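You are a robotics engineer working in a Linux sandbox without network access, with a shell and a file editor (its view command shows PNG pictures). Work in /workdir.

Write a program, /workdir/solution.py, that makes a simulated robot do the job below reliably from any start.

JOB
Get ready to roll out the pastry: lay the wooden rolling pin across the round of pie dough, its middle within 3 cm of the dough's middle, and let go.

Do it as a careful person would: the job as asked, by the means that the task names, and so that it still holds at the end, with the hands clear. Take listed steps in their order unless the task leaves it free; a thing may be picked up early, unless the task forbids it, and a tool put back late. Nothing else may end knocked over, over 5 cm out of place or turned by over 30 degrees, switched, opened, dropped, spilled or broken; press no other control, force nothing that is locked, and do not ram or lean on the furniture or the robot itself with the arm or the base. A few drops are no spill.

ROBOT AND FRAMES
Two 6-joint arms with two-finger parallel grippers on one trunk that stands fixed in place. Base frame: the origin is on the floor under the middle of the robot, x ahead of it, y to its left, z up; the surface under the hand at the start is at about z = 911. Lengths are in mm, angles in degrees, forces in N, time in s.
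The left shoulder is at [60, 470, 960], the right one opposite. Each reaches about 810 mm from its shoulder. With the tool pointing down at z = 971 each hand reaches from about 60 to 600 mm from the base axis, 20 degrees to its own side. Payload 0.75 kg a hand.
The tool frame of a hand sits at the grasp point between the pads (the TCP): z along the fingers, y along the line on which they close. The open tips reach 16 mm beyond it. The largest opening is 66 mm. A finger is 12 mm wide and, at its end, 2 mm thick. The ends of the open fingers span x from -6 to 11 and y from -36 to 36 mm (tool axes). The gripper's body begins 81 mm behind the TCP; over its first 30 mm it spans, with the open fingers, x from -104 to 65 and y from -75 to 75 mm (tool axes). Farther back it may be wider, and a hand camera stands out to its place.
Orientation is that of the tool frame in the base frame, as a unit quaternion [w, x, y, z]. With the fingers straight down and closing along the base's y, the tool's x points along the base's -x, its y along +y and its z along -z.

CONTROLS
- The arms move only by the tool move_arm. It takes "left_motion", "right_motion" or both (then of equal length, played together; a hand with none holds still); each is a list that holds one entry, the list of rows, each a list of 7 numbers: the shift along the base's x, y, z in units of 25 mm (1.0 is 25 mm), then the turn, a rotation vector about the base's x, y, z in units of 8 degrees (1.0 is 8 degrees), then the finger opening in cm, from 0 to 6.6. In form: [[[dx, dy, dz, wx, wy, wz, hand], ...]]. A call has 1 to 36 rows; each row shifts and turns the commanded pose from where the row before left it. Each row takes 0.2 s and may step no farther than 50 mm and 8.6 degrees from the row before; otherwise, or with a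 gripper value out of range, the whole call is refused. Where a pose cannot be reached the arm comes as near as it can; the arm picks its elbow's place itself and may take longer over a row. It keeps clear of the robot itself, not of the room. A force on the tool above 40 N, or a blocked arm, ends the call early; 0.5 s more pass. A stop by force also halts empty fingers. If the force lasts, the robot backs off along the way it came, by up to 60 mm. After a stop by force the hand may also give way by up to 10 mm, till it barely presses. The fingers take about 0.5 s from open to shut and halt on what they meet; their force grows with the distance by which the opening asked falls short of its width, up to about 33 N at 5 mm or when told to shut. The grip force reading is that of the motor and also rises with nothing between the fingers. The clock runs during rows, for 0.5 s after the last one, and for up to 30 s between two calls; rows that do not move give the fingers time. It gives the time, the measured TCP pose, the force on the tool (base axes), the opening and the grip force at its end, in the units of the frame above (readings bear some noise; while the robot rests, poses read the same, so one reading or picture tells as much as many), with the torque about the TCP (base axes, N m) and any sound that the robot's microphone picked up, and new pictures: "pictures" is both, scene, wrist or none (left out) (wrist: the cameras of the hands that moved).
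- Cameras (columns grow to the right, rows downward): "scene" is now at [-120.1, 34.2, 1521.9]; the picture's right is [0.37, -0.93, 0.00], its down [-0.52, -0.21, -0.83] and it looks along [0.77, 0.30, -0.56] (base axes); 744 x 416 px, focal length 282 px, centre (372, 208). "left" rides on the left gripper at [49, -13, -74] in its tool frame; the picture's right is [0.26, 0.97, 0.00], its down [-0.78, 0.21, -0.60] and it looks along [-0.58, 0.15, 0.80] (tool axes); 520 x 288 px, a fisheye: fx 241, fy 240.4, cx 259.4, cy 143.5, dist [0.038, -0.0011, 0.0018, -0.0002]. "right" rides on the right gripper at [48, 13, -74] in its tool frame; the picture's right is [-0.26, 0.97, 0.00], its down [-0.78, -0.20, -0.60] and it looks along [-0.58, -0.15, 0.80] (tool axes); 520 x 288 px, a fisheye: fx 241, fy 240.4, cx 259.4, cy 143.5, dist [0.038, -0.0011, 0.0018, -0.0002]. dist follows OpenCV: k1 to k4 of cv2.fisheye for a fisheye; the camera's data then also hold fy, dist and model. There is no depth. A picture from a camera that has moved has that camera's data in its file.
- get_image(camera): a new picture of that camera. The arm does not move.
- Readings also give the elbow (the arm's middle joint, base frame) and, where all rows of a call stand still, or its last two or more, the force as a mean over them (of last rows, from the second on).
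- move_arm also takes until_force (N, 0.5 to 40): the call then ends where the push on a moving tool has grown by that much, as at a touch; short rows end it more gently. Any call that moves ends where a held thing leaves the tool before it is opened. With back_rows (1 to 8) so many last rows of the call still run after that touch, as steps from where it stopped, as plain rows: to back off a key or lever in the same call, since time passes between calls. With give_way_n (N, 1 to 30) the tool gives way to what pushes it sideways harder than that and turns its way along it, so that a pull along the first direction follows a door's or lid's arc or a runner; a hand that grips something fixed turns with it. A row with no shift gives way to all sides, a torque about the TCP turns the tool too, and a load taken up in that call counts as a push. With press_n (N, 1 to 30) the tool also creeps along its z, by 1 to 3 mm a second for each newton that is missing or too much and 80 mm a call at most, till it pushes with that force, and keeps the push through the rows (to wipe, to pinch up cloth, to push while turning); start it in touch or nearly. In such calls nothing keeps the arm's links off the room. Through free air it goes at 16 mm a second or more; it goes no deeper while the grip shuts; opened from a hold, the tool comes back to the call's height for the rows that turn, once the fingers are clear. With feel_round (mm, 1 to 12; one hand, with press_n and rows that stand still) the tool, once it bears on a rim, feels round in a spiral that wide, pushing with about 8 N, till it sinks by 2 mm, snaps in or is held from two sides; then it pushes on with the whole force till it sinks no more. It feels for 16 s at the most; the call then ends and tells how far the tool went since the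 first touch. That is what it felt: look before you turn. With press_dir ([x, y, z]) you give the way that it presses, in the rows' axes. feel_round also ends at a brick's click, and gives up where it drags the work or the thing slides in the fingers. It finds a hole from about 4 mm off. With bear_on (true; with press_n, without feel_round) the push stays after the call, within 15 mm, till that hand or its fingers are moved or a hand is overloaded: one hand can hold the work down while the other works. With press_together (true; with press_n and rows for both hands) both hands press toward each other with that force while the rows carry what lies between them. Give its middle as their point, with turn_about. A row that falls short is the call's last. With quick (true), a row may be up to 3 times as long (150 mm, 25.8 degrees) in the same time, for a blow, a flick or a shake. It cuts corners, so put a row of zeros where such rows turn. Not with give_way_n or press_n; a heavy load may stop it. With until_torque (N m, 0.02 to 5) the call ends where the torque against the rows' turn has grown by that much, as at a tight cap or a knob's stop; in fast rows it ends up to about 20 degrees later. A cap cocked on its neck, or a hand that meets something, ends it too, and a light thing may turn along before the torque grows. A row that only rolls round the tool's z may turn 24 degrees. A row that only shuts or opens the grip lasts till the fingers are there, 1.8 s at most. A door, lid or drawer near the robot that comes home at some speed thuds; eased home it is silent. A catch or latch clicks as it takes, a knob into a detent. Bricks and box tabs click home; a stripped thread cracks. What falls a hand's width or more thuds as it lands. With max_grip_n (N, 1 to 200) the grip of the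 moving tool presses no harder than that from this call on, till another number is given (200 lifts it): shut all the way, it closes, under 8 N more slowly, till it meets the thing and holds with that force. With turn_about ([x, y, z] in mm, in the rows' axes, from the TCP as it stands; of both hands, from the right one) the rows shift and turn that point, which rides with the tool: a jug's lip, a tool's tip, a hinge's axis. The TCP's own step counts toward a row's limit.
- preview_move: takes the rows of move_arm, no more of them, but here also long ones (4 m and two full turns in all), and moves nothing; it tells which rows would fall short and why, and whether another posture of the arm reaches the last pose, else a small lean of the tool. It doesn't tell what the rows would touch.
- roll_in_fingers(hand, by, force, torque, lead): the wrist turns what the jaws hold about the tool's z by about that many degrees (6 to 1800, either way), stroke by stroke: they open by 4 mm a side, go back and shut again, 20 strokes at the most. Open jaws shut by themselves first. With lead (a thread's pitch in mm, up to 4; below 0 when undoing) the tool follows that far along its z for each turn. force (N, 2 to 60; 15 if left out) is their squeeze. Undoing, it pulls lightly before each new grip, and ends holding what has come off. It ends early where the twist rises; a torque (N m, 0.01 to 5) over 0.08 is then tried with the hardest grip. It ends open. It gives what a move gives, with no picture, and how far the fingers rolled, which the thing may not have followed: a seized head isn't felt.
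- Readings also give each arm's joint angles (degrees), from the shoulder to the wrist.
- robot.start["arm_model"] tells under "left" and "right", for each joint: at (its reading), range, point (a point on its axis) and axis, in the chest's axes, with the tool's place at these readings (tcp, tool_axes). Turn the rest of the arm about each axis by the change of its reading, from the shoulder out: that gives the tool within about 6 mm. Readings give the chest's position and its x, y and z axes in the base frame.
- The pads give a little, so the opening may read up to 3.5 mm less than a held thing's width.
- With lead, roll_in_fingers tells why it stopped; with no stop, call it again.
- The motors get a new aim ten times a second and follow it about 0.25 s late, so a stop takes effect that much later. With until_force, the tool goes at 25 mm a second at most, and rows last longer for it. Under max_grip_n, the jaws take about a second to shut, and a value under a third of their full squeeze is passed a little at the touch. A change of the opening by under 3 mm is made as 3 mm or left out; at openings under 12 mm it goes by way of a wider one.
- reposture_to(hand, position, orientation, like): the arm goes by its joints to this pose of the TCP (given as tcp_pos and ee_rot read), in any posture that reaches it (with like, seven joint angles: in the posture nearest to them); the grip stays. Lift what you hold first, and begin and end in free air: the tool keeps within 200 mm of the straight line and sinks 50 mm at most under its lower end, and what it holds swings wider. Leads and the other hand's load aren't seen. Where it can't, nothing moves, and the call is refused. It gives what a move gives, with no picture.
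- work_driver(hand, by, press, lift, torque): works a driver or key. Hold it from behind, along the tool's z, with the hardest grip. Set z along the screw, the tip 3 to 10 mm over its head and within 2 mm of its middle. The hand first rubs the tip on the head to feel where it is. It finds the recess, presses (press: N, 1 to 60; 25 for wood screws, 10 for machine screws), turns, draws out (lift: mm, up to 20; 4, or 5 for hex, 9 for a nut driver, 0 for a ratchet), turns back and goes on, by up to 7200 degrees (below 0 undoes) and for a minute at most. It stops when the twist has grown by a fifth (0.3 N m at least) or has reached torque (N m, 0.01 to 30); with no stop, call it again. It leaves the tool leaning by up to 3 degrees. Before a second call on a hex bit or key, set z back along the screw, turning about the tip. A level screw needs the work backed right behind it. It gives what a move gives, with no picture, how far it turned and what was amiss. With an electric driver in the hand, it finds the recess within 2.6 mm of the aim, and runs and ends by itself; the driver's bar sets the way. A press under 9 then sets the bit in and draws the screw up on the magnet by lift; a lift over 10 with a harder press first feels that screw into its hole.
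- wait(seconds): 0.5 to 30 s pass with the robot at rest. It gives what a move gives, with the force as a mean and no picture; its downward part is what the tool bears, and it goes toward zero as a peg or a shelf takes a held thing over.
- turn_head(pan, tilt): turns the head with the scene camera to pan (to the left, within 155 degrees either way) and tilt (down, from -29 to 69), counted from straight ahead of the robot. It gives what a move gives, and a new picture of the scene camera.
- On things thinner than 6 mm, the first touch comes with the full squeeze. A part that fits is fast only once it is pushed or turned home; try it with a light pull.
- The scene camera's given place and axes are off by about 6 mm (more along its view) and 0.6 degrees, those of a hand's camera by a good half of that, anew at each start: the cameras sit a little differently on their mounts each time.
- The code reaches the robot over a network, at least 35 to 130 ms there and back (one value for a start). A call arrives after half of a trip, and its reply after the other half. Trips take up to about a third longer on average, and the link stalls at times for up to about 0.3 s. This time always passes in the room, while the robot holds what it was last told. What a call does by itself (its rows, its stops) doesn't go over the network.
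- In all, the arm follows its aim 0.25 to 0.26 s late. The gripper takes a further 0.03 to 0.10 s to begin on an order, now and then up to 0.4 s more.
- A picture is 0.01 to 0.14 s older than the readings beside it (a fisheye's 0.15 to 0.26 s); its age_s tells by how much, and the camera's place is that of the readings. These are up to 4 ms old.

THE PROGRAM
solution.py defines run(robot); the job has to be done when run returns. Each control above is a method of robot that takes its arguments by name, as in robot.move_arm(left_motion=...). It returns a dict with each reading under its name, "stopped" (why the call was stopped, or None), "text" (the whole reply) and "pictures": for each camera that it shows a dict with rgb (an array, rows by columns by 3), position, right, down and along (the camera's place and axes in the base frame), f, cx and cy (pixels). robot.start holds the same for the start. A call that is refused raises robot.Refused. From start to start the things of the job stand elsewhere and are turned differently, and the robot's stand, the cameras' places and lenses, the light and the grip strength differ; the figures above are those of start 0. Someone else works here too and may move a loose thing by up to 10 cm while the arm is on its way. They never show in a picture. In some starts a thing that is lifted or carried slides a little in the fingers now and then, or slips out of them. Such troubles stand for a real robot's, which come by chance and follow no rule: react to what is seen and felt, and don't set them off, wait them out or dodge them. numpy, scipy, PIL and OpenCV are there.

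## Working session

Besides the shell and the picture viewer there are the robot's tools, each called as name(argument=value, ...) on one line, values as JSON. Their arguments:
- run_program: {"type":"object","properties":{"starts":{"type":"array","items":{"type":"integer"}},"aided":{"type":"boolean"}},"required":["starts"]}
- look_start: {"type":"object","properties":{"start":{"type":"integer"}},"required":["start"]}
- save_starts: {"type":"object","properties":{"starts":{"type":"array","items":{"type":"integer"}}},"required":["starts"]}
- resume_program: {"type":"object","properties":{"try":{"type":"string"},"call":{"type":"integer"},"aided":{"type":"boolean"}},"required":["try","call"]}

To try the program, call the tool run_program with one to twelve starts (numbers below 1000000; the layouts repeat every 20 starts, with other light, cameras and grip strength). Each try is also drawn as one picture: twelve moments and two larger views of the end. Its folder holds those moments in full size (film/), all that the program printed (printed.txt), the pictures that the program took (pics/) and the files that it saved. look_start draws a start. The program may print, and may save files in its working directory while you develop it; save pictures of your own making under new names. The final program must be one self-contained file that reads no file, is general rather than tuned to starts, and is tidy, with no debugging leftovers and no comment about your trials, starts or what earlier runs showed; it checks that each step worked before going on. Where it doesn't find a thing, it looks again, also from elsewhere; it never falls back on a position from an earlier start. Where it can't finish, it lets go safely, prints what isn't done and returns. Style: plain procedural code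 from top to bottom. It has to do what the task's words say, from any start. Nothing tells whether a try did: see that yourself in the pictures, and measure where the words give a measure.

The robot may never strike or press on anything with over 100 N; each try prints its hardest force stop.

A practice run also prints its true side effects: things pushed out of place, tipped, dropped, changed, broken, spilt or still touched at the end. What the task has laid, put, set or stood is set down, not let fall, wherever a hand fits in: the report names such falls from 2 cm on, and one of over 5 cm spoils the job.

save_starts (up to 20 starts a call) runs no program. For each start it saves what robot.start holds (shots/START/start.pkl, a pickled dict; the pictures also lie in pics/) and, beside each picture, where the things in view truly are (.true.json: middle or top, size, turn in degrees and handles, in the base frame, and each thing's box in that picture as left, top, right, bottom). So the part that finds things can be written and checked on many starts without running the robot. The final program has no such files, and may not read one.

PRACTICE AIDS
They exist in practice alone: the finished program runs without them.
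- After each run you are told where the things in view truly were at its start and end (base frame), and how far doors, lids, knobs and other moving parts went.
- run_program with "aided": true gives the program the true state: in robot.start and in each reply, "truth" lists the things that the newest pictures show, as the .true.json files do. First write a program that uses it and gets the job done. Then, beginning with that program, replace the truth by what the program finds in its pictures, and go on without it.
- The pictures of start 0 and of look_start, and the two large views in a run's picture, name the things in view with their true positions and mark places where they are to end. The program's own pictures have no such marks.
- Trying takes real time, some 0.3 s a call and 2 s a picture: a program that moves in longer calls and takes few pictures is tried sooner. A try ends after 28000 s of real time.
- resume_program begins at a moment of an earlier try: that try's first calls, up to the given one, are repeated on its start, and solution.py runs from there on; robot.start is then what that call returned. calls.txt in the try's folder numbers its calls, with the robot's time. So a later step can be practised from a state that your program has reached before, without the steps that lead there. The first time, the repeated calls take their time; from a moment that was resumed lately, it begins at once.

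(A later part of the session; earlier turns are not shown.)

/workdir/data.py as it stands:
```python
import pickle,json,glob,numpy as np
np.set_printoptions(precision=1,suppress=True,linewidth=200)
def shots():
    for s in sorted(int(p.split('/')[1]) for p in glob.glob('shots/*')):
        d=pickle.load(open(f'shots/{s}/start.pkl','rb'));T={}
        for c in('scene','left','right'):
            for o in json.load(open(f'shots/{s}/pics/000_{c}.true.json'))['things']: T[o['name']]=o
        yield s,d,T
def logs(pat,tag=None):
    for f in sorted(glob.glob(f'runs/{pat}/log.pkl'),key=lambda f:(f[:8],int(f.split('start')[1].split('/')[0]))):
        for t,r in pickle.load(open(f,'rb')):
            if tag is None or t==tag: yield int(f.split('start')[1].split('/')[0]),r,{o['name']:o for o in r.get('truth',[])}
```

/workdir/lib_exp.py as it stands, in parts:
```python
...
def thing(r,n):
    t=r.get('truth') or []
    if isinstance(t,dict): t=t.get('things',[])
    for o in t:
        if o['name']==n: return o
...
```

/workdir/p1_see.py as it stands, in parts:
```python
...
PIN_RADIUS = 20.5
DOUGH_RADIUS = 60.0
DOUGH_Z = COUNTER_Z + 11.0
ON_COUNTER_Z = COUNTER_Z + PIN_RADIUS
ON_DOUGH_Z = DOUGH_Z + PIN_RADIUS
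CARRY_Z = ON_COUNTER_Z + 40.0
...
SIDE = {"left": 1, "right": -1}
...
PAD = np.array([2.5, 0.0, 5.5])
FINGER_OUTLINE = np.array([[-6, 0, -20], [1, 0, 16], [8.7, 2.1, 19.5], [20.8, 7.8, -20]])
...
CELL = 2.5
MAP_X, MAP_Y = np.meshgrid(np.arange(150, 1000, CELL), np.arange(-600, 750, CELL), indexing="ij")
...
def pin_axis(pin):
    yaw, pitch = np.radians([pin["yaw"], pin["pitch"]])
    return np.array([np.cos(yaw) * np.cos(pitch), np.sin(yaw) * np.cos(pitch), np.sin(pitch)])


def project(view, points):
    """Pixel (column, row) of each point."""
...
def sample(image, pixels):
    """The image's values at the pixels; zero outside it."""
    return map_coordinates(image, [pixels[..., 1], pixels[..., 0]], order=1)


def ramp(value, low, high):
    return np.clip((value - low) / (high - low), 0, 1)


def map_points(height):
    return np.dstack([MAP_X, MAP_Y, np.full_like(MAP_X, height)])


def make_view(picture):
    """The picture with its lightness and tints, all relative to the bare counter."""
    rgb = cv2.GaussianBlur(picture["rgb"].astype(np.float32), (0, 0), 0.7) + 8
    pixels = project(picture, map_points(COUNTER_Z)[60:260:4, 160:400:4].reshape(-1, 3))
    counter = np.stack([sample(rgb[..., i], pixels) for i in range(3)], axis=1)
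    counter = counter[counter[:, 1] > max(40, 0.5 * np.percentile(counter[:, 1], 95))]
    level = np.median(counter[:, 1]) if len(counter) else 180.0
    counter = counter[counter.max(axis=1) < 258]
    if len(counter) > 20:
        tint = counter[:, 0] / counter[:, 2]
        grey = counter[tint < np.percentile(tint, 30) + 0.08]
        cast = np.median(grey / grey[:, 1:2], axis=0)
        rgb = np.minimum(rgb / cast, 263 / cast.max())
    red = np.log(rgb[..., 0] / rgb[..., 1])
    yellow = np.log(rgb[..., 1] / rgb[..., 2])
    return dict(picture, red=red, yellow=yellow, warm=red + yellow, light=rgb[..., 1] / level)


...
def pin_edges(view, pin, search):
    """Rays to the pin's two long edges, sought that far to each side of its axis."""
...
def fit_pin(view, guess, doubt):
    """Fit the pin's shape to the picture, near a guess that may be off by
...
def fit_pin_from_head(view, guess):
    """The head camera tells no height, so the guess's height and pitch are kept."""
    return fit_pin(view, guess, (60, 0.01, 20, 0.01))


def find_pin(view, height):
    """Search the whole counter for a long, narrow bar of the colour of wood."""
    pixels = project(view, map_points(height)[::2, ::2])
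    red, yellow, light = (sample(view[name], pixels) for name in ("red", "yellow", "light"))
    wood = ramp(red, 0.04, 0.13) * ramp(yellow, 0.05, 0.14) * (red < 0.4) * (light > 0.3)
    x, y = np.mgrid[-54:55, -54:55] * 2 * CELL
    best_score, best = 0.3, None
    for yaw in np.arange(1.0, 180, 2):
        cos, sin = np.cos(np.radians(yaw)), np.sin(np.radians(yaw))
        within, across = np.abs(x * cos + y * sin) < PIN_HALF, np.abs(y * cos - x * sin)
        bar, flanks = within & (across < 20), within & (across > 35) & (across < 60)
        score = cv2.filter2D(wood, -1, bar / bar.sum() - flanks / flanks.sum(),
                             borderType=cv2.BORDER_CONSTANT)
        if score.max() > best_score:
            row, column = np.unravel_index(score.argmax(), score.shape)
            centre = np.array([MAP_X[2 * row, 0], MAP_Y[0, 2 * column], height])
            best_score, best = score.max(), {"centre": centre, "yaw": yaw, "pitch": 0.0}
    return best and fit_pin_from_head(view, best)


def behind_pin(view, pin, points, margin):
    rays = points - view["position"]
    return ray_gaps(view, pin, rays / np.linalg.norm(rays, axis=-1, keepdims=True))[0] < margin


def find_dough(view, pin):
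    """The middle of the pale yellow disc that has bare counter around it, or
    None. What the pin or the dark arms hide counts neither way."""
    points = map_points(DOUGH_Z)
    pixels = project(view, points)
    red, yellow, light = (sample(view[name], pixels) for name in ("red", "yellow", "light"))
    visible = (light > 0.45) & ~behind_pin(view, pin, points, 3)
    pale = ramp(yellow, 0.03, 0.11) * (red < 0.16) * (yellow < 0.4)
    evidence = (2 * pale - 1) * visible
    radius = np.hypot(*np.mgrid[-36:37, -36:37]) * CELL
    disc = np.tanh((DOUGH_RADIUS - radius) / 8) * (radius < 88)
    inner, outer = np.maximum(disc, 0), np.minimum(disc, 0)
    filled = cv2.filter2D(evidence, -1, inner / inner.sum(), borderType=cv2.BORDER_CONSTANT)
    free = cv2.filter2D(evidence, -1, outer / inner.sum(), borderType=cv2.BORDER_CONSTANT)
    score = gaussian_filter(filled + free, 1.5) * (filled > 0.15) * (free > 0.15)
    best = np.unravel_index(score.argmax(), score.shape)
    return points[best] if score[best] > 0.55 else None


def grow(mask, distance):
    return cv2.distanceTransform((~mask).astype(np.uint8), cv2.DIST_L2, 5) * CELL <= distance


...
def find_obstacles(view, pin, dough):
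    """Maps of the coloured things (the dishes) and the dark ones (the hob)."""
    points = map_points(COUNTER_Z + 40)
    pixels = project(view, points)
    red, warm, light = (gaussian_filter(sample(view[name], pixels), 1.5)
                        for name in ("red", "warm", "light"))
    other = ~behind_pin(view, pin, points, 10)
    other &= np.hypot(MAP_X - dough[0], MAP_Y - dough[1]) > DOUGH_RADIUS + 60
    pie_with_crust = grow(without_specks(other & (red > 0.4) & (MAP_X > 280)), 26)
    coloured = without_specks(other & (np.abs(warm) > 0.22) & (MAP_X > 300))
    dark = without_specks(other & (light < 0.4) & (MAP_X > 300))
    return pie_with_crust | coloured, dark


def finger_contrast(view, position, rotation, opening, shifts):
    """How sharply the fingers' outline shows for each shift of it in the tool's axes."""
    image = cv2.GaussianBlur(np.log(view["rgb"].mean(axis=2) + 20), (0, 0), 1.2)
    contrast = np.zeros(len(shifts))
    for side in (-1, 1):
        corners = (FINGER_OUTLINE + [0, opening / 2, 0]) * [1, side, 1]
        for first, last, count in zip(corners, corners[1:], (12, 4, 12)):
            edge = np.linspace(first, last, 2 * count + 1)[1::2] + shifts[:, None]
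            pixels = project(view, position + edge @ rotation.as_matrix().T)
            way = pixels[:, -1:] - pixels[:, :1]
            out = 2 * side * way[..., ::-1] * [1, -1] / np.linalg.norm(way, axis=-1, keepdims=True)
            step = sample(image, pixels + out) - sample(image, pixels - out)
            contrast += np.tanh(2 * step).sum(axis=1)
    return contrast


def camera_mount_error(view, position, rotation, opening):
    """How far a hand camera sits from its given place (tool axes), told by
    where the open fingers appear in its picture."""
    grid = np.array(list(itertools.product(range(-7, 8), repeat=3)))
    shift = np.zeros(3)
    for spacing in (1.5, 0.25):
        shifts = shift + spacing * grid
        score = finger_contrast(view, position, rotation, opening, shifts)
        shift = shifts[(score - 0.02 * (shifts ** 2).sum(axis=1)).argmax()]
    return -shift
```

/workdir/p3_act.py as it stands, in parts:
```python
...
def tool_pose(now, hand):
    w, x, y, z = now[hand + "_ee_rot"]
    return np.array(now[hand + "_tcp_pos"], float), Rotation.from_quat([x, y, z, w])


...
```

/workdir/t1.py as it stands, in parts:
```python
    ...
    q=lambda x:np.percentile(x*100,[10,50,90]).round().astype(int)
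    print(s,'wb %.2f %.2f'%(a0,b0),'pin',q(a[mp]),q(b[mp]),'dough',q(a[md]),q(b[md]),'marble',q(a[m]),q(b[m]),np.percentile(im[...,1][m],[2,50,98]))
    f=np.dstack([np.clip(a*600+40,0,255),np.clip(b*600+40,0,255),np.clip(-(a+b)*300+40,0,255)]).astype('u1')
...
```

View /workdir/pics/d2.png

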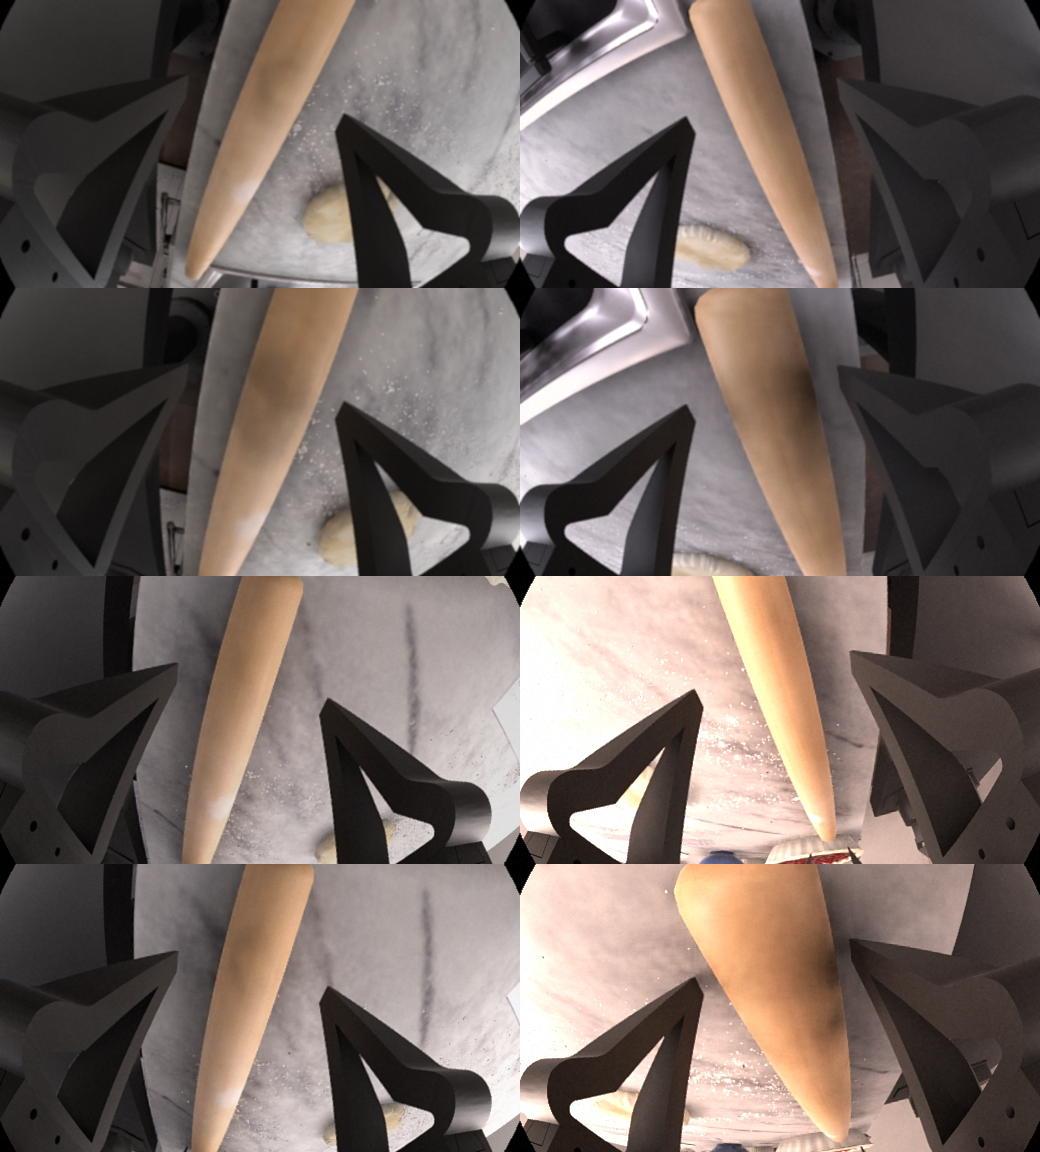

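```bash
cd /workdir && cat > t12.py <<'E'
from data import *
import sys
exec(open('p1_see.py').read()+open('p2_plan.py').read()+open('p3_act.py').read())
from PIL import Image
from multiprocessing import Pool
f=lambda a,p=0:'['+' '.join('%.*f'%(p,x) for x in a)+']'
def one(fn):
    L=pickle.load(open(fn,'rb'));S={};out=[]
    for i,(t,r) in enumerate(L):
        if 'let_go' in t: break
        if not t.startswith('take_pin'): continue
        for g in r['_loc']['grips']:
            h=g['hand']
            if h not in (r.get('pictures') or {}): continue
            pin=r['_loc']['scene']['pin'];p,R=tool_pose(r,h);v=make_view(r['pictures'][h])
            e=camera_mount_error(v,p,R,r[h+'_opening']);v['position']=v['position']+R.apply(e)
            seen=fit_pin(v,pin,(30,15,8,8))
            if seen is None: S[h]=S.get(h,'')+f' m{f(e)} NONE';continue
            pad,axis=p+R.apply(PAD),pin_axis(pin);sk=Rotation.from_rotvec(np.cross(axis,pin_axis(seen)))
            ch=pad+sk.inv().apply(seen['centre']-pad)-pin['centre']
            S[h]=S.get(h,'')+f" | m{f(e)} sh{f(ch)} p{seen['pitch']:.0f}"
            if len(sys.argv)>2 and fn.split('start')[1].split('/')[0]+h[0] in sys.argv[2:]:
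                im=v['rgb'].copy()
                for u,w in project(v,v['position']+pin_edges(v,seen,34)*100): cv2.circle(im,(int(round(u)),int(round(w))),1,(0,255,0),-1)
                for side in(-1,1):
                    c=project(v,p+R.apply((FINGER_OUTLINE+[0,r[h+'_opening']/2,0])*[1,side,1]));cv2.polylines(im,[c.round().astype('i4')],False,(255,0,0))
                out.append(im)
    return '\n'.join(fn[5:17]+h[0]+s for h,s in S.items()),out
R=Pool().map(one,sorted(glob.glob(f'runs/{sys.argv[1]}/log.pkl')))
for s,o in R: print(s)
out=sum((o for s,o in R),[])
if out: Image.fromarray(np.vstack([np.hstack(out[i:i+2]) for i in range(0,len(out)-1,2)])).save('pics/d3.png')
E
nproc; python t12.py '014*' 43l 46r
```

```text
2
014_start41/l | m[-1 3 3] sh[2 -0 2] p0 | m[-0 3 2] sh[3 -0 -1] p0
014_start41/r | m[-2 -1 6] sh[2 1 -5] p-1 | m[1 2 -2] sh[-2 0 -1] p-1
014_start43/l | m[4 -8 -10] sh[6 -4 23] p7 | m[-4 2 9] sh[18 -4 2] p5
014_start43/r | m[-2 4 7] sh[17 1 -1] p-1 | m[0 6 2] sh[14 0 1] p-1
014_start44/l | m[2 -3 -6] sh[-3 1 4] p-1 | m[2 -3 -8] sh[-4 1 1] p-2
014_start44/r | m[2 1 -1] sh[-1 -1 5] p1 | m[2 2 -1] sh[-1 -0 1] p1
014_start45/l | m[6 -2 -3] sh[-15 14 5] p1 | m[6 -2 -2] sh[-14 -2 0] p2 | m[6 -2 -3] sh[-12 -0 -2] p1
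014_start46/l | m[5 4 0] sh[-3 2 4] p-3 | m[5 3 -0] sh[-3 2 5] p-3
014_start46/r | m[-0 2 1] sh[-0 -7 -63] p3 | m[-0 2 2] sh[-3 -0 -2] p-2
014_start47/l | m[-4 6 7] sh[11 -7 6] p-2 | m[-0 2 -3] sh[6 2 9] p-2 | m[-0 2 -2] sh[9 0 5] p-2
014_start48/l | m[-2 4 3] sh[8 2 3] p1 | m[-2 3 3] sh[4 -1 2] p1 | m[-2 4 3] sh[3 0 -2] p0
014_start49/l | m[-0 5 6] sh[3 -0 7] p0 | m[-0 5 6] sh[3 0 4] p-1
014_start49/r | m[-0 1 1] sh[-3 -4 4] p5 | m[-1 0 3] sh[-2 -1 2] p5
014_start50/l | m[-2 2 -3] sh[-1 3 4] p-4 | m[-4 5 5] sh[4 1 -7] p-4
014_start50/r | m[3 2 1] sh[1 0 6] p-0 | m[3 2 3] sh[1 0 2] p0
014_start51/l | m[6 -2 -1] sh[2 -3 3] p3 | m[6 -2 -2] sh[3 -2 1] p3 | m[6 -2 -2] sh[1 -0 -2] p2
014_start52/l | m[4 6 -6] sh[3 2 6] p-2 | m[3 6 -6] sh[4 1 4] p-3
014_start52/r | m[6 0 -6] sh[-1 -1 10] p4 | m[6 -0 -4] sh[2 0 7] p4
014_start53/l | m[-5 0 -1] sh[-5 1 9] p-2 | m[-5 0 -0] sh[-3 1 5] p-2
014_start53/r | m[-1 -1 4] sh[4 -1 1] p1 | m[-1 -1 5] sh[3 -0 -2] p1
```

View /workdir/pics/d3.png

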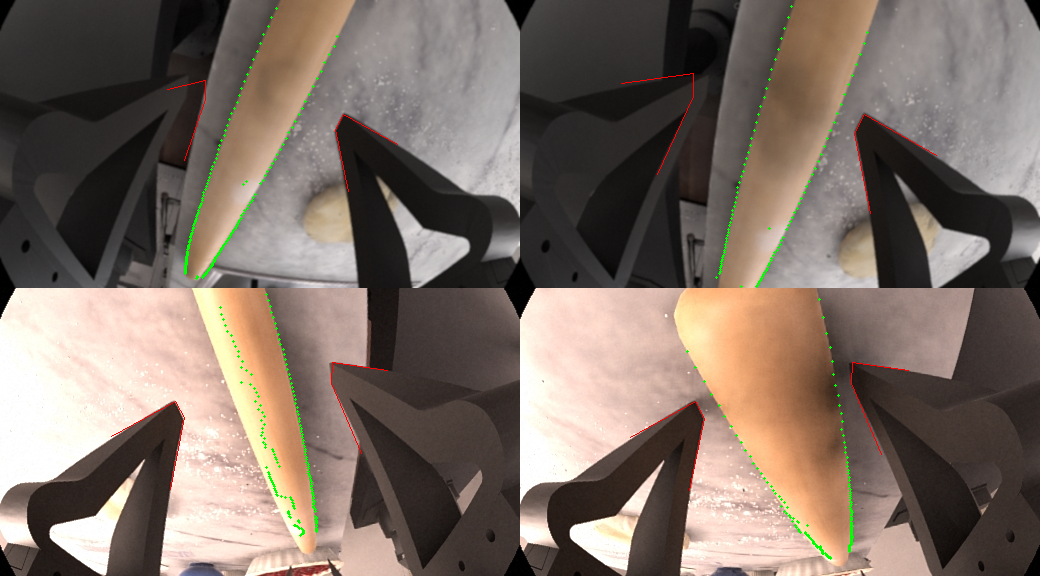

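```bash
cd /workdir && cp p1_see.py p1_old.py && python - <<'E'
s=open('p1_see.py').read()
s=s.replace('''        rgb = np.minimum(rgb / cast, 263 / cast.max())
''','''        # A burnt-out channel is taken to be as bright as the brightest one.
        rgb = np.where(rgb > 256, (rgb / cast).max(axis=2, keepdims=True), rgb / cast)
''')
s=s.replace("contrast += np.tanh(2 * step).sum(axis=1)","contrast += np.tanh(6 * np.abs(step)).sum(axis=1)")
s=s.replace("score - 0.02 * (shifts","score - 0.04 * (shifts")
open('p1_see.py','w').write(s)
E
python t12.py '014*' 43l 46r; python t12.py '009*'; cat t6.py
```

```text
014_start41/l | m[-1 3 1] sh[2 -0 4] p0 | m[-0 3 1] sh[3 -0 0] p0
014_start41/r | m[0 2 -0] sh[-1 1 2] p-1 | m[1 2 -2] sh[-2 0 -1] p-1
014_start43/l | m[-2 -0 1] sh[14 -6 11] p6 | m[-2 -1 1] sh[15 -3 11] p5
014_start43/r | m[-1 3 7] sh[18 1 -1] p-1 | m[0 6 -0] sh[14 0 3] p-1
014_start44/l | m[-0 -0 -0] sh[0 2 -2] p-1 | m[-0 -0 0] sh[-1 1 -8] p-3
014_start44/r | m[2 1 -2] sh[-1 -1 6] p1 | m[2 2 -2] sh[-1 -0 2] p1
014_start45/l | m[6 -2 -2] sh[-15 13 6] p1 | m[6 -2 -3] sh[-14 -2 1] p2 | m[6 -2 -2] sh[-13 -0 -2] p1
014_start46/l | m[4 3 -0] sh[-3 2 4] p-3 | m[4 3 -0] sh[-3 2 4] p-3
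014_start46/r | m[-0 2 1] sh[0 2 1] p-2 | m[-0 2 2] sh[-3 -0 -1] p-2
014_start47/l | m[-1 2 -1] sh[8 -2 13] p-2 | m[-0 2 -3] sh[6 2 10] p-2 | m[-1 2 -2] sh[9 0 5] p-2
014_start48/l | m[-2 3 3] sh[8 2 3] p1 | m[-2 3 3] sh[4 -1 2] p1 | m[-2 4 3] sh[3 0 -1] p0
014_start49/l | m[0 5 4] sh[4 -0 10] p0 | m[-0 5 4] sh[3 0 5] p-1
014_start49/r | m[-0 0 0] sh[-3 -4 5] p5 | m[-0 0 1] sh[-2 -1 5] p5
014_start50/l | m[-3 2 -2] sh[-1 3 4] p-4 | m[-2 2 -3] sh[0 0 1] p-4
014_start50/r | m[3 2 2] sh[1 0 5] p-0 | m[3 2 2] sh[1 0 3] p0
014_start51/l | m[6 -2 -2] sh[2 -2 3] p3 | m[6 -2 -1] sh[3 -2 0] p3 | m[6 -2 -3] sh[1 -0 -2] p2
014_start52/l | m[3 6 -4] sh[3 2 4] p-2 | m[2 6 -4] sh[3 1 2] p-3
014_start52/r | m[6 1 -4] sh[-2 -1 8] p4 | m[5 0 -4] sh[2 0 6] p4
014_start53/l | m[-5 1 -2] sh[-4 1 10] p-2 | m[-5 1 -1] sh[-2 1 6] p-2
014_start53/r | m[-1 -1 4] sh[4 -1 2] p1 | m[-1 -2 4] sh[3 -0 -1] p1
009_start40/l | m[-1 4 4] sh[-4 -6 3] p3 | m[0 -0 -3] sh[-8 -2 2] p1
009_start40/r | m[4 -1 -0] sh[-10 11 -7] p-7 | m[4 -1 -0] sh[-13 3 -11] p-6
009_start42/l | m[2 0 -3] sh[-5 10 4] p2 | m[2 -0 -2] sh[-4 -2 1] p2 | m[2 0 -3] sh[-5 -0 -2] p1
from data import *
from p1_see import *
import time
E=[]
for kind,it in(('park',logs('006*','park')),('high',logs('006*','high')),('hover',logs('006*','hover')),('start',shots())):
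  E=[]
  for s,r,T in it:
    t=time.time()
    v=make_view(r['pictures']['scene']);p=find_pin(v,931)
    if p is None: print(kind,s,'no pin');continue
    d=find_dough(v,p)
    if d is None: print(kind,s,'no dough');continue
    ep=p['centre'][:2]-T['rolling pin']['centre'][:2];ed=d[:2]-T['pie dough']['centre'][:2]
    E.append([*ep,p['yaw']-90,*(ed-ep)])
    if kind!='start' or abs(ed-ep).max()>9 or abs(ep).max()>25: print(kind,s,np.array(E[-1]),end=' | ')
  E=np.array(E);print('\n',kind,'mean',E.mean(0),'std',E.std(0),'max',abs(E).max(0),'t %.2f'%(time.time()-t))
```

```bash
cd /workdir && python - <<'E'
s=open('p1_see.py').read()
s=s.replace("contrast += np.tanh(6 * np.abs(step)).sum(axis=1)","contrast += np.sqrt(np.abs(step)).sum(axis=1)")
s=s.replace("score - 0.04 * (shifts","score - 0.02 * (shifts")
open('p1_see.py','w').write(s)
E
python t12.py '014*' 43l 44l 41r; python t12.py '009*'; python t6.py | grep -a mean
```

```text
014_start41/l | m[-1 3 4] sh[2 -0 1] p0 | m[-0 3 2] sh[3 -0 -1] p0
014_start41/r | m[-1 -1 6] sh[2 1 -4] p-1 | m[1 2 -1] sh[-2 0 -1] p-1
014_start43/l | m[-2 -1 2] sh[13 -6 10] p6 | m[-2 -1 2] sh[15 -3 9] p5
014_start43/r | m[-2 4 8] sh[17 1 -1] p-1 | m[0 6 2] sh[14 0 1] p-1
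014_start44/l | m[0 -1 -2] sh[-1 2 -1] p-1 | m[0 -1 -1] sh[-1 1 -6] p-3
014_start44/r | m[2 1 -0] sh[-1 -1 5] p1 | m[1 1 -0] sh[-0 -0 1] p1
014_start45/l | m[6 -2 -3] sh[-15 14 5] p1 | m[6 -2 -3] sh[-14 -2 1] p2 | m[6 -2 -2] sh[-12 -0 -2] p1
014_start46/l | m[5 4 -0] sh[-3 2 5] p-3 | m[4 3 -0] sh[-3 2 4] p-3
014_start46/r | m[-0 2 2] sh[-0 2 -0] p-2 | m[-0 2 3] sh[-3 -0 -3] p-1
014_start47/l | m[-1 2 -1] sh[8 -2 13] p-2 | m[-0 2 -2] sh[6 2 9] p-2 | m[-1 2 -0] sh[9 0 4] p-2
014_start48/l | m[-2 4 3] sh[8 2 3] p1 | m[-3 3 4] sh[4 -1 1] p1 | m[-3 4 4] sh[3 0 -2] p0
014_start49/l | m[-0 6 6] sh[4 -0 7] p0 | m[-0 5 7] sh[3 0 3] p-1
014_start49/r | m[-1 0 3] sh[-3 -4 2] p5 | m[-1 0 3] sh[-2 -1 2] p5
014_start50/l | m[-2 2 -3] sh[-1 3 4] p-4 | m[-2 2 -3] sh[1 0 1] p-4
014_start50/r | m[3 2 3] sh[1 0 5] p-0 | m[3 2 3] sh[1 0 1] p0
014_start51/l | m[6 -2 -1] sh[2 -3 2] p3 | m[6 -2 -0] sh[3 -2 -1] p3 | m[6 -1 -0] sh[2 -0 -4] p2
014_start52/l | m[4 6 -6] sh[3 2 6] p-2 | m[3 6 -6] sh[4 1 4] p-3
014_start52/r | m[6 0 -5] sh[-1 -1 9] p4 | m[6 -0 -4] sh[2 0 7] p4
014_start53/l | m[-6 1 -0] sh[-4 1 8] p-2 | m[-5 0 -1] sh[-3 1 6] p-2
014_start53/r | m[-2 -1 5] sh[5 -1 -0] p1 | m[-1 -1 5] sh[3 -0 -2] p1
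009_start40/l | m[-2 3 4] sh[-5 -6 2] p3 | m[-2 3 4] sh[-5 -2 -5] p1
009_start40/r | m[4 -1 2] sh[-10 11 -9] p-7 | m[4 -1 2] sh[-13 3 -12] p-6
009_start42/l | m[2 0 -3] sh[-5 10 4] p2 | m[2 0 -2] sh[-3 -2 1] p2 | m[3 0 -3] sh[-4 -0 -2] p1
 park mean [-1.3 -0.8 -0.2  0.6  0.3] std [ 6.6 10.   0.5  3.6  1.7] max [16.  16.   1.2  6.4  3. ] t 0.67
 high mean [-1.3 -0.8 -0.2 -0.7  0.1] std [6.6 9.9 0.5 4.2 1.5] max [16.1 16.   1.2  7.6  2.5] t 0.65
 hover mean [-1.6 -0.8 -0.1  1.1  1.7] std [6.6 9.9 0.5 3.8 3.5] max [15.8 15.9  1.2  7.7 10. ] t 0.66
 start mean [-1.7  0.1  0.1 -1.   0.9] std [6.1 6.5 0.5 3.9 3.7] max [13.6 18.   1.4  9.9 15. ] t 0.69
```

View /workdir/pics/d3.png

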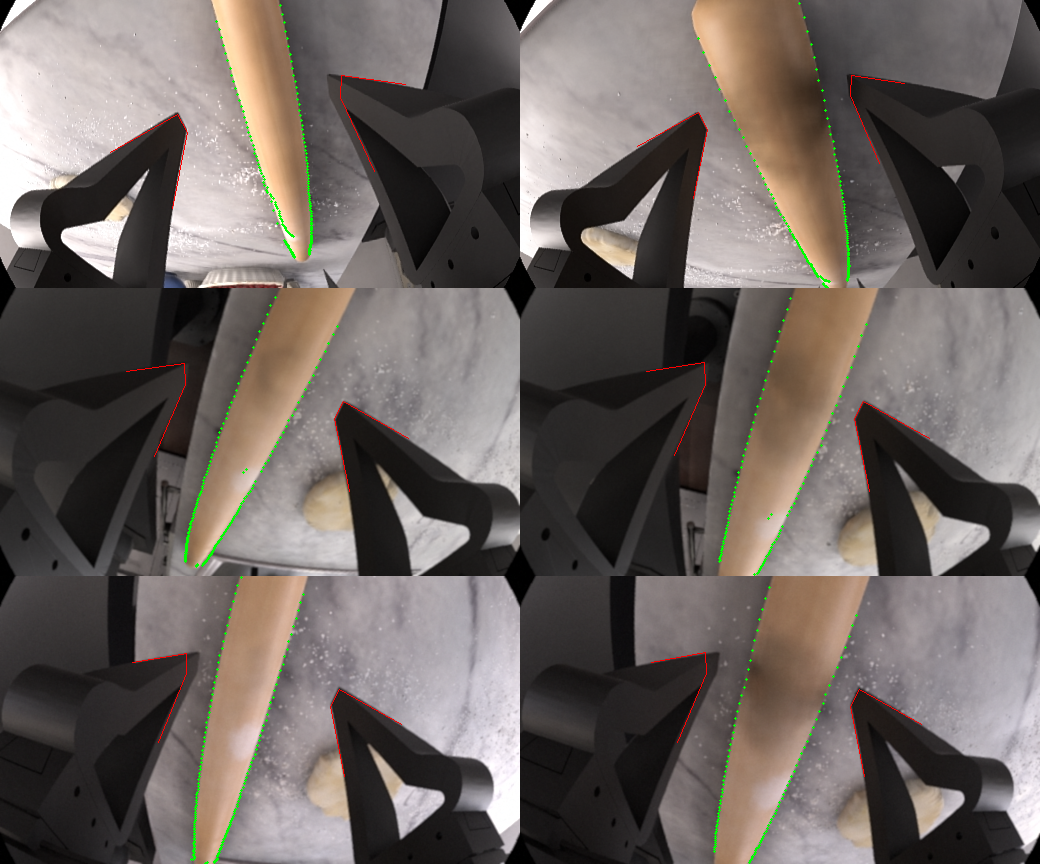

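```bash
cd /workdir && python - <<'E'
s=open('p1_see.py').read()
a=s.index('def finger_contrast');b=s.index('def camera_mount_error')
s=s[:a]+'''def finger_contrast(view, position, rotation, opening, shifts):
    """How sharply the fingers' outline shows for each shift of it in the tool's axes."""
    image = cv2.GaussianBlur(np.log(view["rgb"].mean(axis=2) + 20), (0, 0), 1.2)
    contrast = np.zeros(len(shifts))
    for side in (-1, 1):
        corners = (FINGER_OUTLINE + [0, opening / 2, 0]) * [1, side, 1]
        steps = []
        for first, last, count in zip(corners, corners[1:], (12, 4, 12)):
            edge = np.linspace(first, last, 2 * count + 1)[1::2] + shifts[:, None]
            pixels = project(view, position + edge @ rotation.as_matrix().T)
            way = pixels[:, -1:] - pixels[:, :1]
            out = 2 * side * way[..., ::-1] * [1, -1] / np.linalg.norm(way, axis=-1, keepdims=True)
            step = sample(image, pixels + out) - sample(image, pixels - out)
            steps.append(np.abs(np.tanh(2 * step).sum(axis=1)))
        contrast += 2 * np.sqrt(steps[0] * steps[2]) + steps[1]
    return contrast


'''+s[b:]
a=s.index('def find_dough');b=s.index('def grow')
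s=s[:a]+'''def dough_maps(view, pin):
    """Maps of what is as pale yellow as dough, and of what neither the pin
    nor the dark arms hide."""
    points = map_points(DOUGH_Z)
    pixels = project(view, points)
    red, yellow, light = (sample(view[name], pixels) for name in ("red", "yellow", "light"))
    visible = ((light > 0.45) | (red > 0.3)) & ~behind_pin(view, pin, points, 4)
    return ramp(yellow, 0.03, 0.11) * (red < 0.2) * visible, visible


def correlate(values, pattern):
    return cv2.filter2D(values.astype(float), -1, pattern, borderType=cv2.BORDER_CONSTANT)


def find_dough(view, pin):
    """The pale yellow disc with bare counter around it, or None: its middle,
    its shape, and a map of the other things of its colour."""
    pale, visible = dough_maps(view, pin)
    radius = np.hypot(*np.mgrid[-36:37, -36:37]) * CELL
    disc = np.tanh((DOUGH_RADIUS - radius) / 8) * (radius < 88)
    inner, outer = np.maximum(disc, 0), np.minimum(disc, 0)
    filled = correlate(2 * pale - visible, inner / inner.sum())
    free = correlate(2 * pale - visible, outer / inner.sum())
    score = gaussian_filter(filled + free, 1.5) * (filled > 0.3) * (free > 0.3)
    row, column = np.unravel_index(score.argmax(), score.shape)
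    if score[row, column] < 1.1:
        return None
    centre = map_points(DOUGH_Z)[row, column]
    shape = np.pad(pale, 36)[row:row + 73, column:column + 73] * (radius < 80)
    others = pale * (np.hypot(MAP_X - centre[0], MAP_Y - centre[1]) > 80)
    return {"centre": centre, "shape": shape, "others": others}


def follow_dough(view, pin, dough):
    """The dough, moved if its shape now fits clearly better somewhere near, or
    None if it is gone. This holds up where the pin hides most of it."""
    pale, visible = dough_maps(view, pin)
    shape = dough["shape"]
    match = correlate(2 * pale * (1 - dough["others"]), shape) - correlate(visible, shape ** 2)
    match /= (shape ** 2).sum()
    distance = np.hypot(MAP_X - dough["centre"][0], MAP_Y - dough["centre"][1])
    score = match - np.interp(distance, [0, 5, 130, 300], [0, 0.04, 0.3, 0.7])
    best = np.unravel_index(score.argmax(), score.shape)
    return dict(dough, centre=map_points(DOUGH_Z)[best]) if match[best] > -0.1 else None


'''+s[b:]
s=s.replace('''        score = cv2.filter2D(wood, -1, bar / bar.sum() - flanks / flanks.sum(),
                             borderType=cv2.BORDER_CONSTANT)''','''        score = correlate(wood, bar / bar.sum() - flanks / flanks.sum())''')
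c='''def correlate(values, pattern):
    return cv2.filter2D(values.astype(float), -1, pattern, borderType=cv2.BORDER_CONSTANT)


'''
s=s.replace(c,'').replace('def map_points',c+'def map_points')
s=s.replace('MAP_X - dough[0], MAP_Y - dough[1]','MAP_X - dough["centre"][0], MAP_Y - dough["centre"][1]')
s=s.replace('ON_DOUGH_Z = DOUGH_Z + PIN_RADIUS','ON_DOUGH_Z = ON_COUNTER_Z + 13.0')
open('p1_see.py','w').write(s)
E
python t12.py '014*' | cut -c10- | paste - - 
cat > t13.py <<'E'
from data import *
import sys
exec(open('p1_see.py').read().replace('return {"centre": centre, "shape"','return {"sc":score.max(),"sc2":(score*(np.hypot(MAP_X - centre[0], MAP_Y - centre[1]) > 100)).max(),"centre": centre, "shape"').replace('return dict(dough, centre','return dict(dough, m=match[best], gain=(match*(distance<130)).max()-match.flat[distance.argmin()], centre'))
from multiprocessing import Pool
f=lambda a,p=0:'['+' '.join('%.*f'%(p,x) for x in a)+']'
def one(fn):
    L=pickle.load(open(fn,'rb'));s=fn[5:17];d0=None
    for i,(t,r) in enumerate(L):
        if 'scene' not in (r.get('pictures') or {}) or not('survey' in t or 'look_at' in t): continue
        T={o['name']:o for o in r['truth']};tp=np.array(T['rolling pin']['centre']);td=np.array(T['pie dough']['centre'])
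        v=make_view(r['pictures']['scene']);p=find_pin(v,971 if 'look' in t else 931 if tp[2]<935 else ON_DOUGH_Z)
        if p is None: s+=' NOPIN';continue
        if d0 is None: d=d0=find_dough(v,p);s+=' sc%.2f/%.2f'%(d['sc'],d['sc2'])
        else: d=follow_dough(v,p,d0)
        if d is None: s+=' NODOUGH';continue
        s+=f" | {t[0]}{f((p['centre']-d['centre']-tp+td)[:2])}"
        if d is not d0: s+=' %.2f %.2f'%(d['m'],d['gain'])+(' MOVED' if (d['centre']!=d0['centre']).any() else '')
    return s
for s in Pool().map(one,sorted(glob.glob(f'runs/{sys.argv[1]}/log.pkl'))): print(s)
E
python t13.py '014*'
```

```text
41/l | m[-0 3 2] sh[2 -0 3] p0 | m[-0 3 2] sh[3 -0 -1] p0	41/r | m[-2 -1 6] sh[2 1 -5] p-1 | m[1 2 -2] sh[-2 0 -1] p-1
43/l | m[-2 -0 3] sh[14 -6 10] p6 | m[-2 -1 2] sh[15 -3 10] p5	43/r | m[2 8 0] sh[13 1 7] p-1 | m[0 6 2] sh[14 0 1] p-1
44/l | m[2 -3 -7] sh[-3 1 5] p-1 | m[2 -3 -8] sh[-4 1 1] p-2	44/r | m[2 1 -1] sh[-1 -1 5] p1 | m[2 2 -1] sh[-1 -0 1] p1
45/l | m[6 -2 -3] sh[-15 14 5] p1 | m[6 -2 -2] sh[-14 -2 0] p2 | m[6 -2 -3] sh[-12 -0 -2] p1	46/l | m[5 4 0] sh[-3 2 4] p-3 | m[5 3 -0] sh[-3 2 5] p-3
46/r | m[-0 2 1] sh[-0 2 0] p-2 | m[-0 2 2] sh[-3 -0 -2] p-2	47/l | m[-1 2 -1] sh[8 -2 13] p-2 | m[-0 2 -3] sh[6 2 9] p-2 | m[-0 2 -2] sh[9 0 5] p-2
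48/l | m[-2 4 3] sh[8 2 3] p1 | m[-2 3 3] sh[4 -1 2] p1 | m[-2 4 3] sh[3 0 -2] p0	49/l | m[-0 5 6] sh[3 -0 7] p0 | m[-0 5 6] sh[3 0 4] p-1
49/r | m[-0 1 1] sh[-3 -4 4] p5 | m[-1 0 3] sh[-2 -1 2] p5	50/l | m[-2 2 -3] sh[-1 3 4] p-4 | m[-4 5 5] sh[4 1 -7] p-4
50/r | m[3 2 2] sh[1 0 5] p-0 | m[3 2 3] sh[1 0 2] p0	51/l | m[6 -2 -1] sh[2 -2 3] p3 | m[6 -2 -2] sh[3 -2 1] p3 | m[6 -1 -1] sh[1 -0 -3] p2
52/l | m[4 6 -6] sh[3 2 6] p-2 | m[3 6 -5] sh[4 1 3] p-3	52/r | m[6 0 -6] sh[-1 -1 10] p4 | m[6 -0 -4] sh[2 0 7] p4
53/l | m[-5 0 -2] sh[-5 1 10] p-2 | m[-5 0 -1] sh[-3 1 6] p-2	53/r | m[4 4 -6] sh[-1 -1 13] p1 | m[-1 -1 4] sh[3 -0 -1] p1
014_start41/ sc1.90/-0.00 | s[-4 -3] | c[1 3] 0.76 0.00 | s[4 -3] 0.47 0.00
014_start43/ sc1.97/1.18 | s[5 1] | s[6 1] 1.00 0.00 | c[6 -1] 0.68 0.00 | c[8 -1] 0.61 0.00 | s[4 1] 0.42 0.00 | c[31 -0] 1.01 0.00 | c[7 3] 0.35 0.00 | c[18 -5] 1.01 0.00 | s[-14 -16] 1.00 0.00
014_start44/ sc1.86/0.74 | s[-1 -0] | c[1 -2] 0.61 0.00 | c[3 1] 0.47 0.00 | s[0 2] 0.39 0.00
014_start45/ sc1.85/0.64 | s[-3 -3] | c[2 -1] 0.73 0.00 | c[3 0] 0.65 0.00 | c[-0 -0] 0.49 0.00 | s[1 -1] 0.35 0.00
014_start46/ sc1.98/0.00 | s[1 -3] | s[0 -3] 1.00 0.00 | s[1 -3] 1.00 0.00 | c[-3 -1] 0.68 0.00 | s[-1 1] 0.38 0.00
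014_start47/ sc1.95/0.00 | s[6 1] | c[35 -23] 0.47 0.00 | s[2 -0] 0.34 0.01
014_start48/ sc1.90/-0.00 | s[6 -1] | c[-1 -3] 0.68 0.00 | s[3 -1] 0.39 0.00
014_start49/ sc1.95/1.14 | s[4 0] NOPIN NOPIN | s[6 -0] 0.42 0.00
014_start50/ sc1.93/0.87 | s[3 -1] | c[5 9] 0.67 0.00 | c[7 29] 0.52 0.00 | c[8 29] 0.52 0.00 | s[1 3] 0.35 0.00
014_start51/ sc1.75/0.00 | s[2 -2] | c[-1 -1] 0.70 0.01 | s[1 0] 0.46 0.01 | c[8 4] 0.62 0.01 | c[5 2] 0.47 0.01 | s[4 -2] 0.24 0.00 | c[6 1] 0.66 0.01 | s[1 -0] 0.35 0.01
014_start52/ sc1.95/-0.00 | s[7 4] | c[75 67] 0.22 0.00 NOPIN NOPIN | c[30 21] 0.52 0.00 | s[3 5] 0.44 0.00 | c[4 2] 0.44 0.00 | s[3 2] 0.43 0.00
014_start53/ sc1.94/0.00 | s[4 -0] | c[3 3] 0.63 0.00 | s[4 0] 0.45 0.00
```

```bash
cd /workdir && python - <<'E'
s=open('p1_see.py').read()
s=s.replace("range(-7, 8), repeat=3","range(-11, 12), repeat=3").replace("for spacing in (1.5, 0.25)","for spacing in (1.0, 0.2)")
s=s.replace('''of what neither the pin
    nor the dark arms hide."""''','''of what is not hidden by
    the pin, the dark arms or the blue bowl."""''').replace("visible = ((light > 0.45) | (red > 0.3)) & ~behind","visible = ((light > 0.45) | (red > 0.3)) & (yellow > -0.15) & ~behind").replace("score[row, column] < 1.1","score[row, column] < 1.2")
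open('p1_see.py','w').write(s)
E
python t12.py '014*' | cut -c10- | sed 's/ p-\?[0-9]//g' | paste - - ; python t13.py '014*' | cut -c10-25 | paste -s
cat > t14.py <<'E'
from data import *
from p1_see import *
from PIL import Image
out=[]
for s,i in((47,25),(50,20),(50,24),(52,22),(49,22),(44,18)):
    t,r=pickle.load(open(f'runs/014_start{s}/log.pkl','rb'))[i]
    T={o['name']:o for o in r['truth']};v=make_view(r['pictures']['scene']);g=r['_loc']['pin'];p=fit_pin_from_head(v,g)
    im=cv2.resize(v['rgb'],None,fx=2,fy=2,interpolation=cv2.INTER_CUBIC)
    for q,c in((g,(255,0,0)),(p,(0,255,0))):
        if q:
            for e in(-250,250): cv2.circle(im,tuple((project(v,q['centre']+e*pin_axis(q))*2+.5).astype(int).tolist()),3,c,-1)
    print(s,p and p['centre']-g['centre'])
    u,w=(project(v,g['centre'])*2).astype(int);out.append(im[w-140:w+140,u-200:u+200])
Image.fromarray(np.vstack([np.hstack(out[:3]),np.hstack(out[3:])])).save('pics/d4.png')
E
python t14.py
```

```text
41/l | m[-1 3 2] sh[2 -0 3] | m[-0 3 1] sh[3 -0 -0]	41/r | m[-1 -1 6] sh[2 1 -5] | m[1 2 -1] sh[-2 0 -1]
43/l | m[-4 2 9] sh[17 -7 3] | m[3 -7 -9] sh[9 -1 20]	43/r | m[1 7 1] sh[13 1 6] | m[0 6 1] sh[14 0 2]
44/l | m[1 -1 -2] sh[-0 2 -0] | m[2 -3 -7] sh[-4 1 0]	44/r | m[2 1 -1] sh[-1 -1 5] | m[1 1 -1] sh[-0 -0 1]
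45/l | m[6 -2 -3] sh[-15 14 5] | m[7 -2 -4] sh[-14 -2 2] | m[7 -2 -3] sh[-12 -0 -2]	46/l | m[5 4 0] sh[-3 2 4] | m[5 3 -0] sh[-3 2 4]
46/r | m[-0 2 2] sh[0 2 -0] | m[-0 2 2] sh[-3 -0 -2]	47/l | m[-4 5 7] sh[11 -8 6] | m[-0 2 -3] sh[6 2 9] | m[-0 2 -1] sh[9 0 4]
48/l | m[-2 3 3] sh[8 2 3] | m[-3 3 3] sh[4 -1 2] | m[-3 4 3] sh[3 0 -2]	49/l | m[-0 5 6] sh[3 -0 7] | m[-0 5 6] sh[3 0 4]
49/r | m[-0 1 1] sh[-3 -4 4] | m[-1 0 2] sh[-2 -1 4]	50/l | m[-2 2 -3] sh[-1 3 4] | m[-2 2 -3] sh[1 0 1]
50/r | m[3 2 2] sh[1 0 5] | m[3 2 3] sh[1 0 2]	51/l | m[4 1 5] sh[4 -7 -2] | m[6 -2 -2] sh[3 -2 1] | m[4 1 5] sh[4 -1 -8]
52/l | m[4 6 -6] sh[3 2 6] | m[3 6 -5] sh[4 1 3]	52/r | m[6 0 -6] sh[-1 -1 10] | m[6 -0 -4] sh[2 0 7]
53/l | m[-5 0 -2] sh[-5 1 10] | m[-5 0 -1] sh[-3 1 6]	53/r | m[-1 -1 4] sh[4 -1 1] | m[-1 -1 4] sh[3 -0 -1]
41/ sc1.90/-0.00	43/ sc1.97/1.14 	44/ sc1.86/0.74 	45/ sc1.85/0.64 	46/ sc1.98/0.00 	47/ sc1.95/0.00 	48/ sc1.90/-0.00	49/ sc1.95/1.12 	50/ sc1.93/0.87 	51/ sc1.75/0.00 	52/ sc1.95/-0.00	53/ sc1.94/0.00 
47 [-1.7 -5.5 -0. ]
50 [ 0.9  6.5 -0. ]
50 [ 3.2 21.8 -0. ]
52 [69.1 63.2  0. ]
49 [ 9.8 -7.1  0. ]
44 [ 0.8  0.8 -0. ]
```

View /workdir/pics/d4.png

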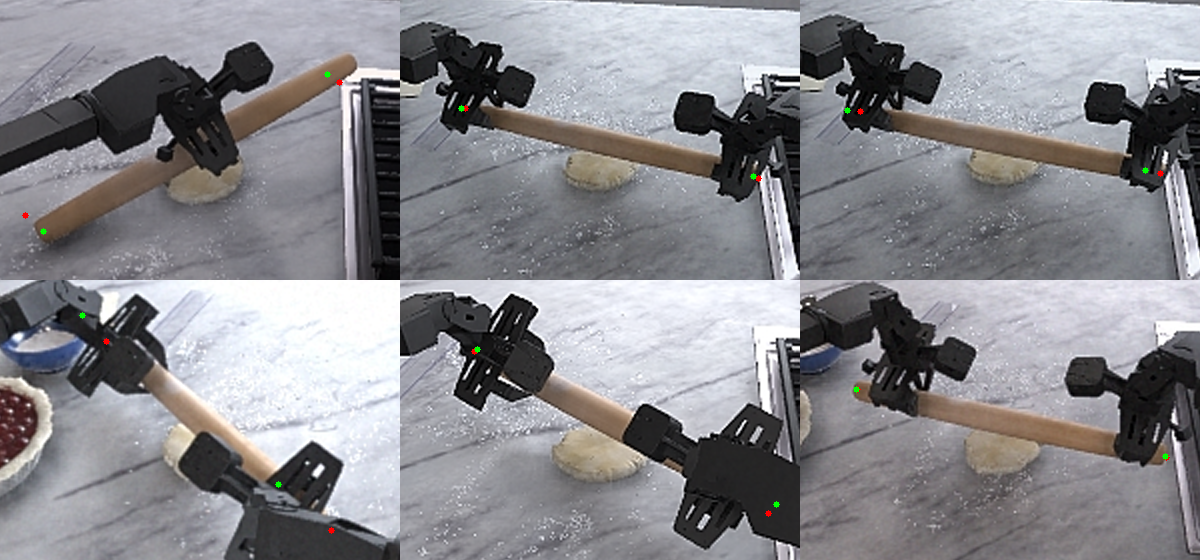

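```bash
cd /workdir && cat > t15.py <<'E'
from data import *
exec(open('p1_see.py').read()+open('p2_plan.py').read()+open('p3_act.py').read())
from multiprocessing import Pool
import os
def fc(view, position, rotation, opening, shifts, mode):
    image = cv2.GaussianBlur(np.log(view["rgb"].mean(axis=2) + 20), (0, 0), 1.2)
    contrast = np.zeros(len(shifts))
    for side in (-1, 1):
        corners = (FINGER_OUTLINE + [0, opening / 2, 0]) * [1, side, 1]
        steps = []
        for first, last, count in zip(corners, corners[1:], (12, 4, 12)):
            edge = np.linspace(first, last, 2 * count + 1)[1::2] + shifts[:, None]
            pixels = project(view, position + edge @ rotation.as_matrix().T)
            way = pixels[:, -1:] - pixels[:, :1]
            out = 2 * side * way[..., ::-1] * [1, -1] / np.linalg.norm(way, axis=-1, keepdims=True)
            o=sample(image, pixels + out);step = o - sample(image, pixels - out)
            c=np.tanh(mode[0]*step)
            if mode[1]: c=c-mode[1]*np.tanh(mode[0]*np.maximum(sample(image,pixels+8*out)-o,0))
            steps.append(c.sum(axis=1))
        contrast += 2*np.sqrt(np.maximum(steps[0],.1)*np.maximum(steps[2],.1))+steps[1] if mode[2] else sum(steps)
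    return contrast
D={}
for fn in sorted(glob.glob('runs/0[01][49]*/log.pkl')):
    if '004' in fn: continue
    for t,r in pickle.load(open(fn,'rb')):
        if t.startswith('take_pin'):
            for h in SIDE:
                if h in (r.get('pictures') or {}): D.setdefault(fn[14:16]+h[0],[]).append((r['pictures'][h],*tool_pose(r,h),r[h+'_opening']))
grid = np.array(list(itertools.product(range(-7, 8), repeat=3)))
def one(mode):
    bad=[];E=[]
    for k,ls in D.items():
        es=[]
        for l in ls:
            shift=np.zeros(3)
            for sp in(1.5,.3):
                sh=shift+sp*grid;shift=sh[(fc(*l,sh,mode)-mode[3]*(sh**2).sum(1)).argmax()]
            es.append(-shift)
        d=np.linalg.norm(np.array(es)[:,None]-np.array(es),axis=2).max();E.append(d)
        if d>4: bad.append(f'{k}:{d:.0f}')
    return mode,np.median(E),bad
for x in Pool().map(one,[(2,0,0,.02),(2,0,1,.06),(3,1,1,.03),(3,1,0,.03),(3,1,0,.06),(4,.7,1,.05),(2,1,1,.04),(4,1,0,.05)]): print(x)
E
python t15.py; python - <<'E'
import pickle,glob
from lib_exp import *
for fn in sorted(glob.glob('runs/0[01][49]_start[45]?/log.pkl')):
    L=pickle.load(open(fn,'rb'))
    for i,(t,r) in enumerate(L):
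        g=r['_loc'].get('grips')
        if 'look_at' in t and len(g)==1: print(fn[14:16],i,thing(r,'rolling pin')['foot_top_z'],L[i-1][1][g[0]['hand']+'_gripper_force'],end='; ')
E
```

```text
((2, 0, 0, 0.02), np.float64(1.1224972160321822), ['41r:8', '43l:24', '43r:8', '47l:12', '50l:8'])
((2, 0, 1, 0.06), np.float64(1.0816653826391966), ['43l:16', '43r:7', '47l:10', '50l:8'])
((3, 1, 1, 0.03), np.float64(0.8485281374238571), ['40l:8', '43l:7', '43r:9', '47l:10'])
((3, 1, 0, 0.03), np.float64(1.0816653826391966), ['43l:8', '43r:9', '47l:11'])
((3, 1, 0, 0.06), np.float64(0.9486832980505137), ['43l:8', '43r:8', '47l:10'])
((4, 0.7, 1, 0.05), np.float64(0.7348469228349538), ['40l:8', '43l:8', '43r:8', '47l:10'])
((2, 1, 1, 0.04), np.float64(0.9000000000000004), ['40l:8', '43l:7', '43r:8', '47l:10'])
((4, 1, 0, 0.05), np.float64(0.9000000000000001), ['43l:8', '43r:8', '47l:11'])
42 25 [945.0, 996.0] 32.9; 43 80 [955.0, 1027.0] 33.1; 43 94 [937.0, 1006.0] 32.9; 43 108 [949.0, 1019.0] 32.7; 45 24 [947.0, 995.0] 24.1; 45 29 [949.0, 995.0] 24.2; 45 32 [946.0, 994.0] 24.3; 47 25 [900.0, 1050.0] 18.1; 48 23 [940.0, 996.0] 33.2; 51 23 [941.0, 996.0] 32.5; 51 57 [954.0, 1002.0] 33.0; 51 60 [951.0, 998.0] 32.8; 51 89 [946.0, 1001.0] 33.2; 52 81 [931.0, 1005.0] 21.1; 
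```

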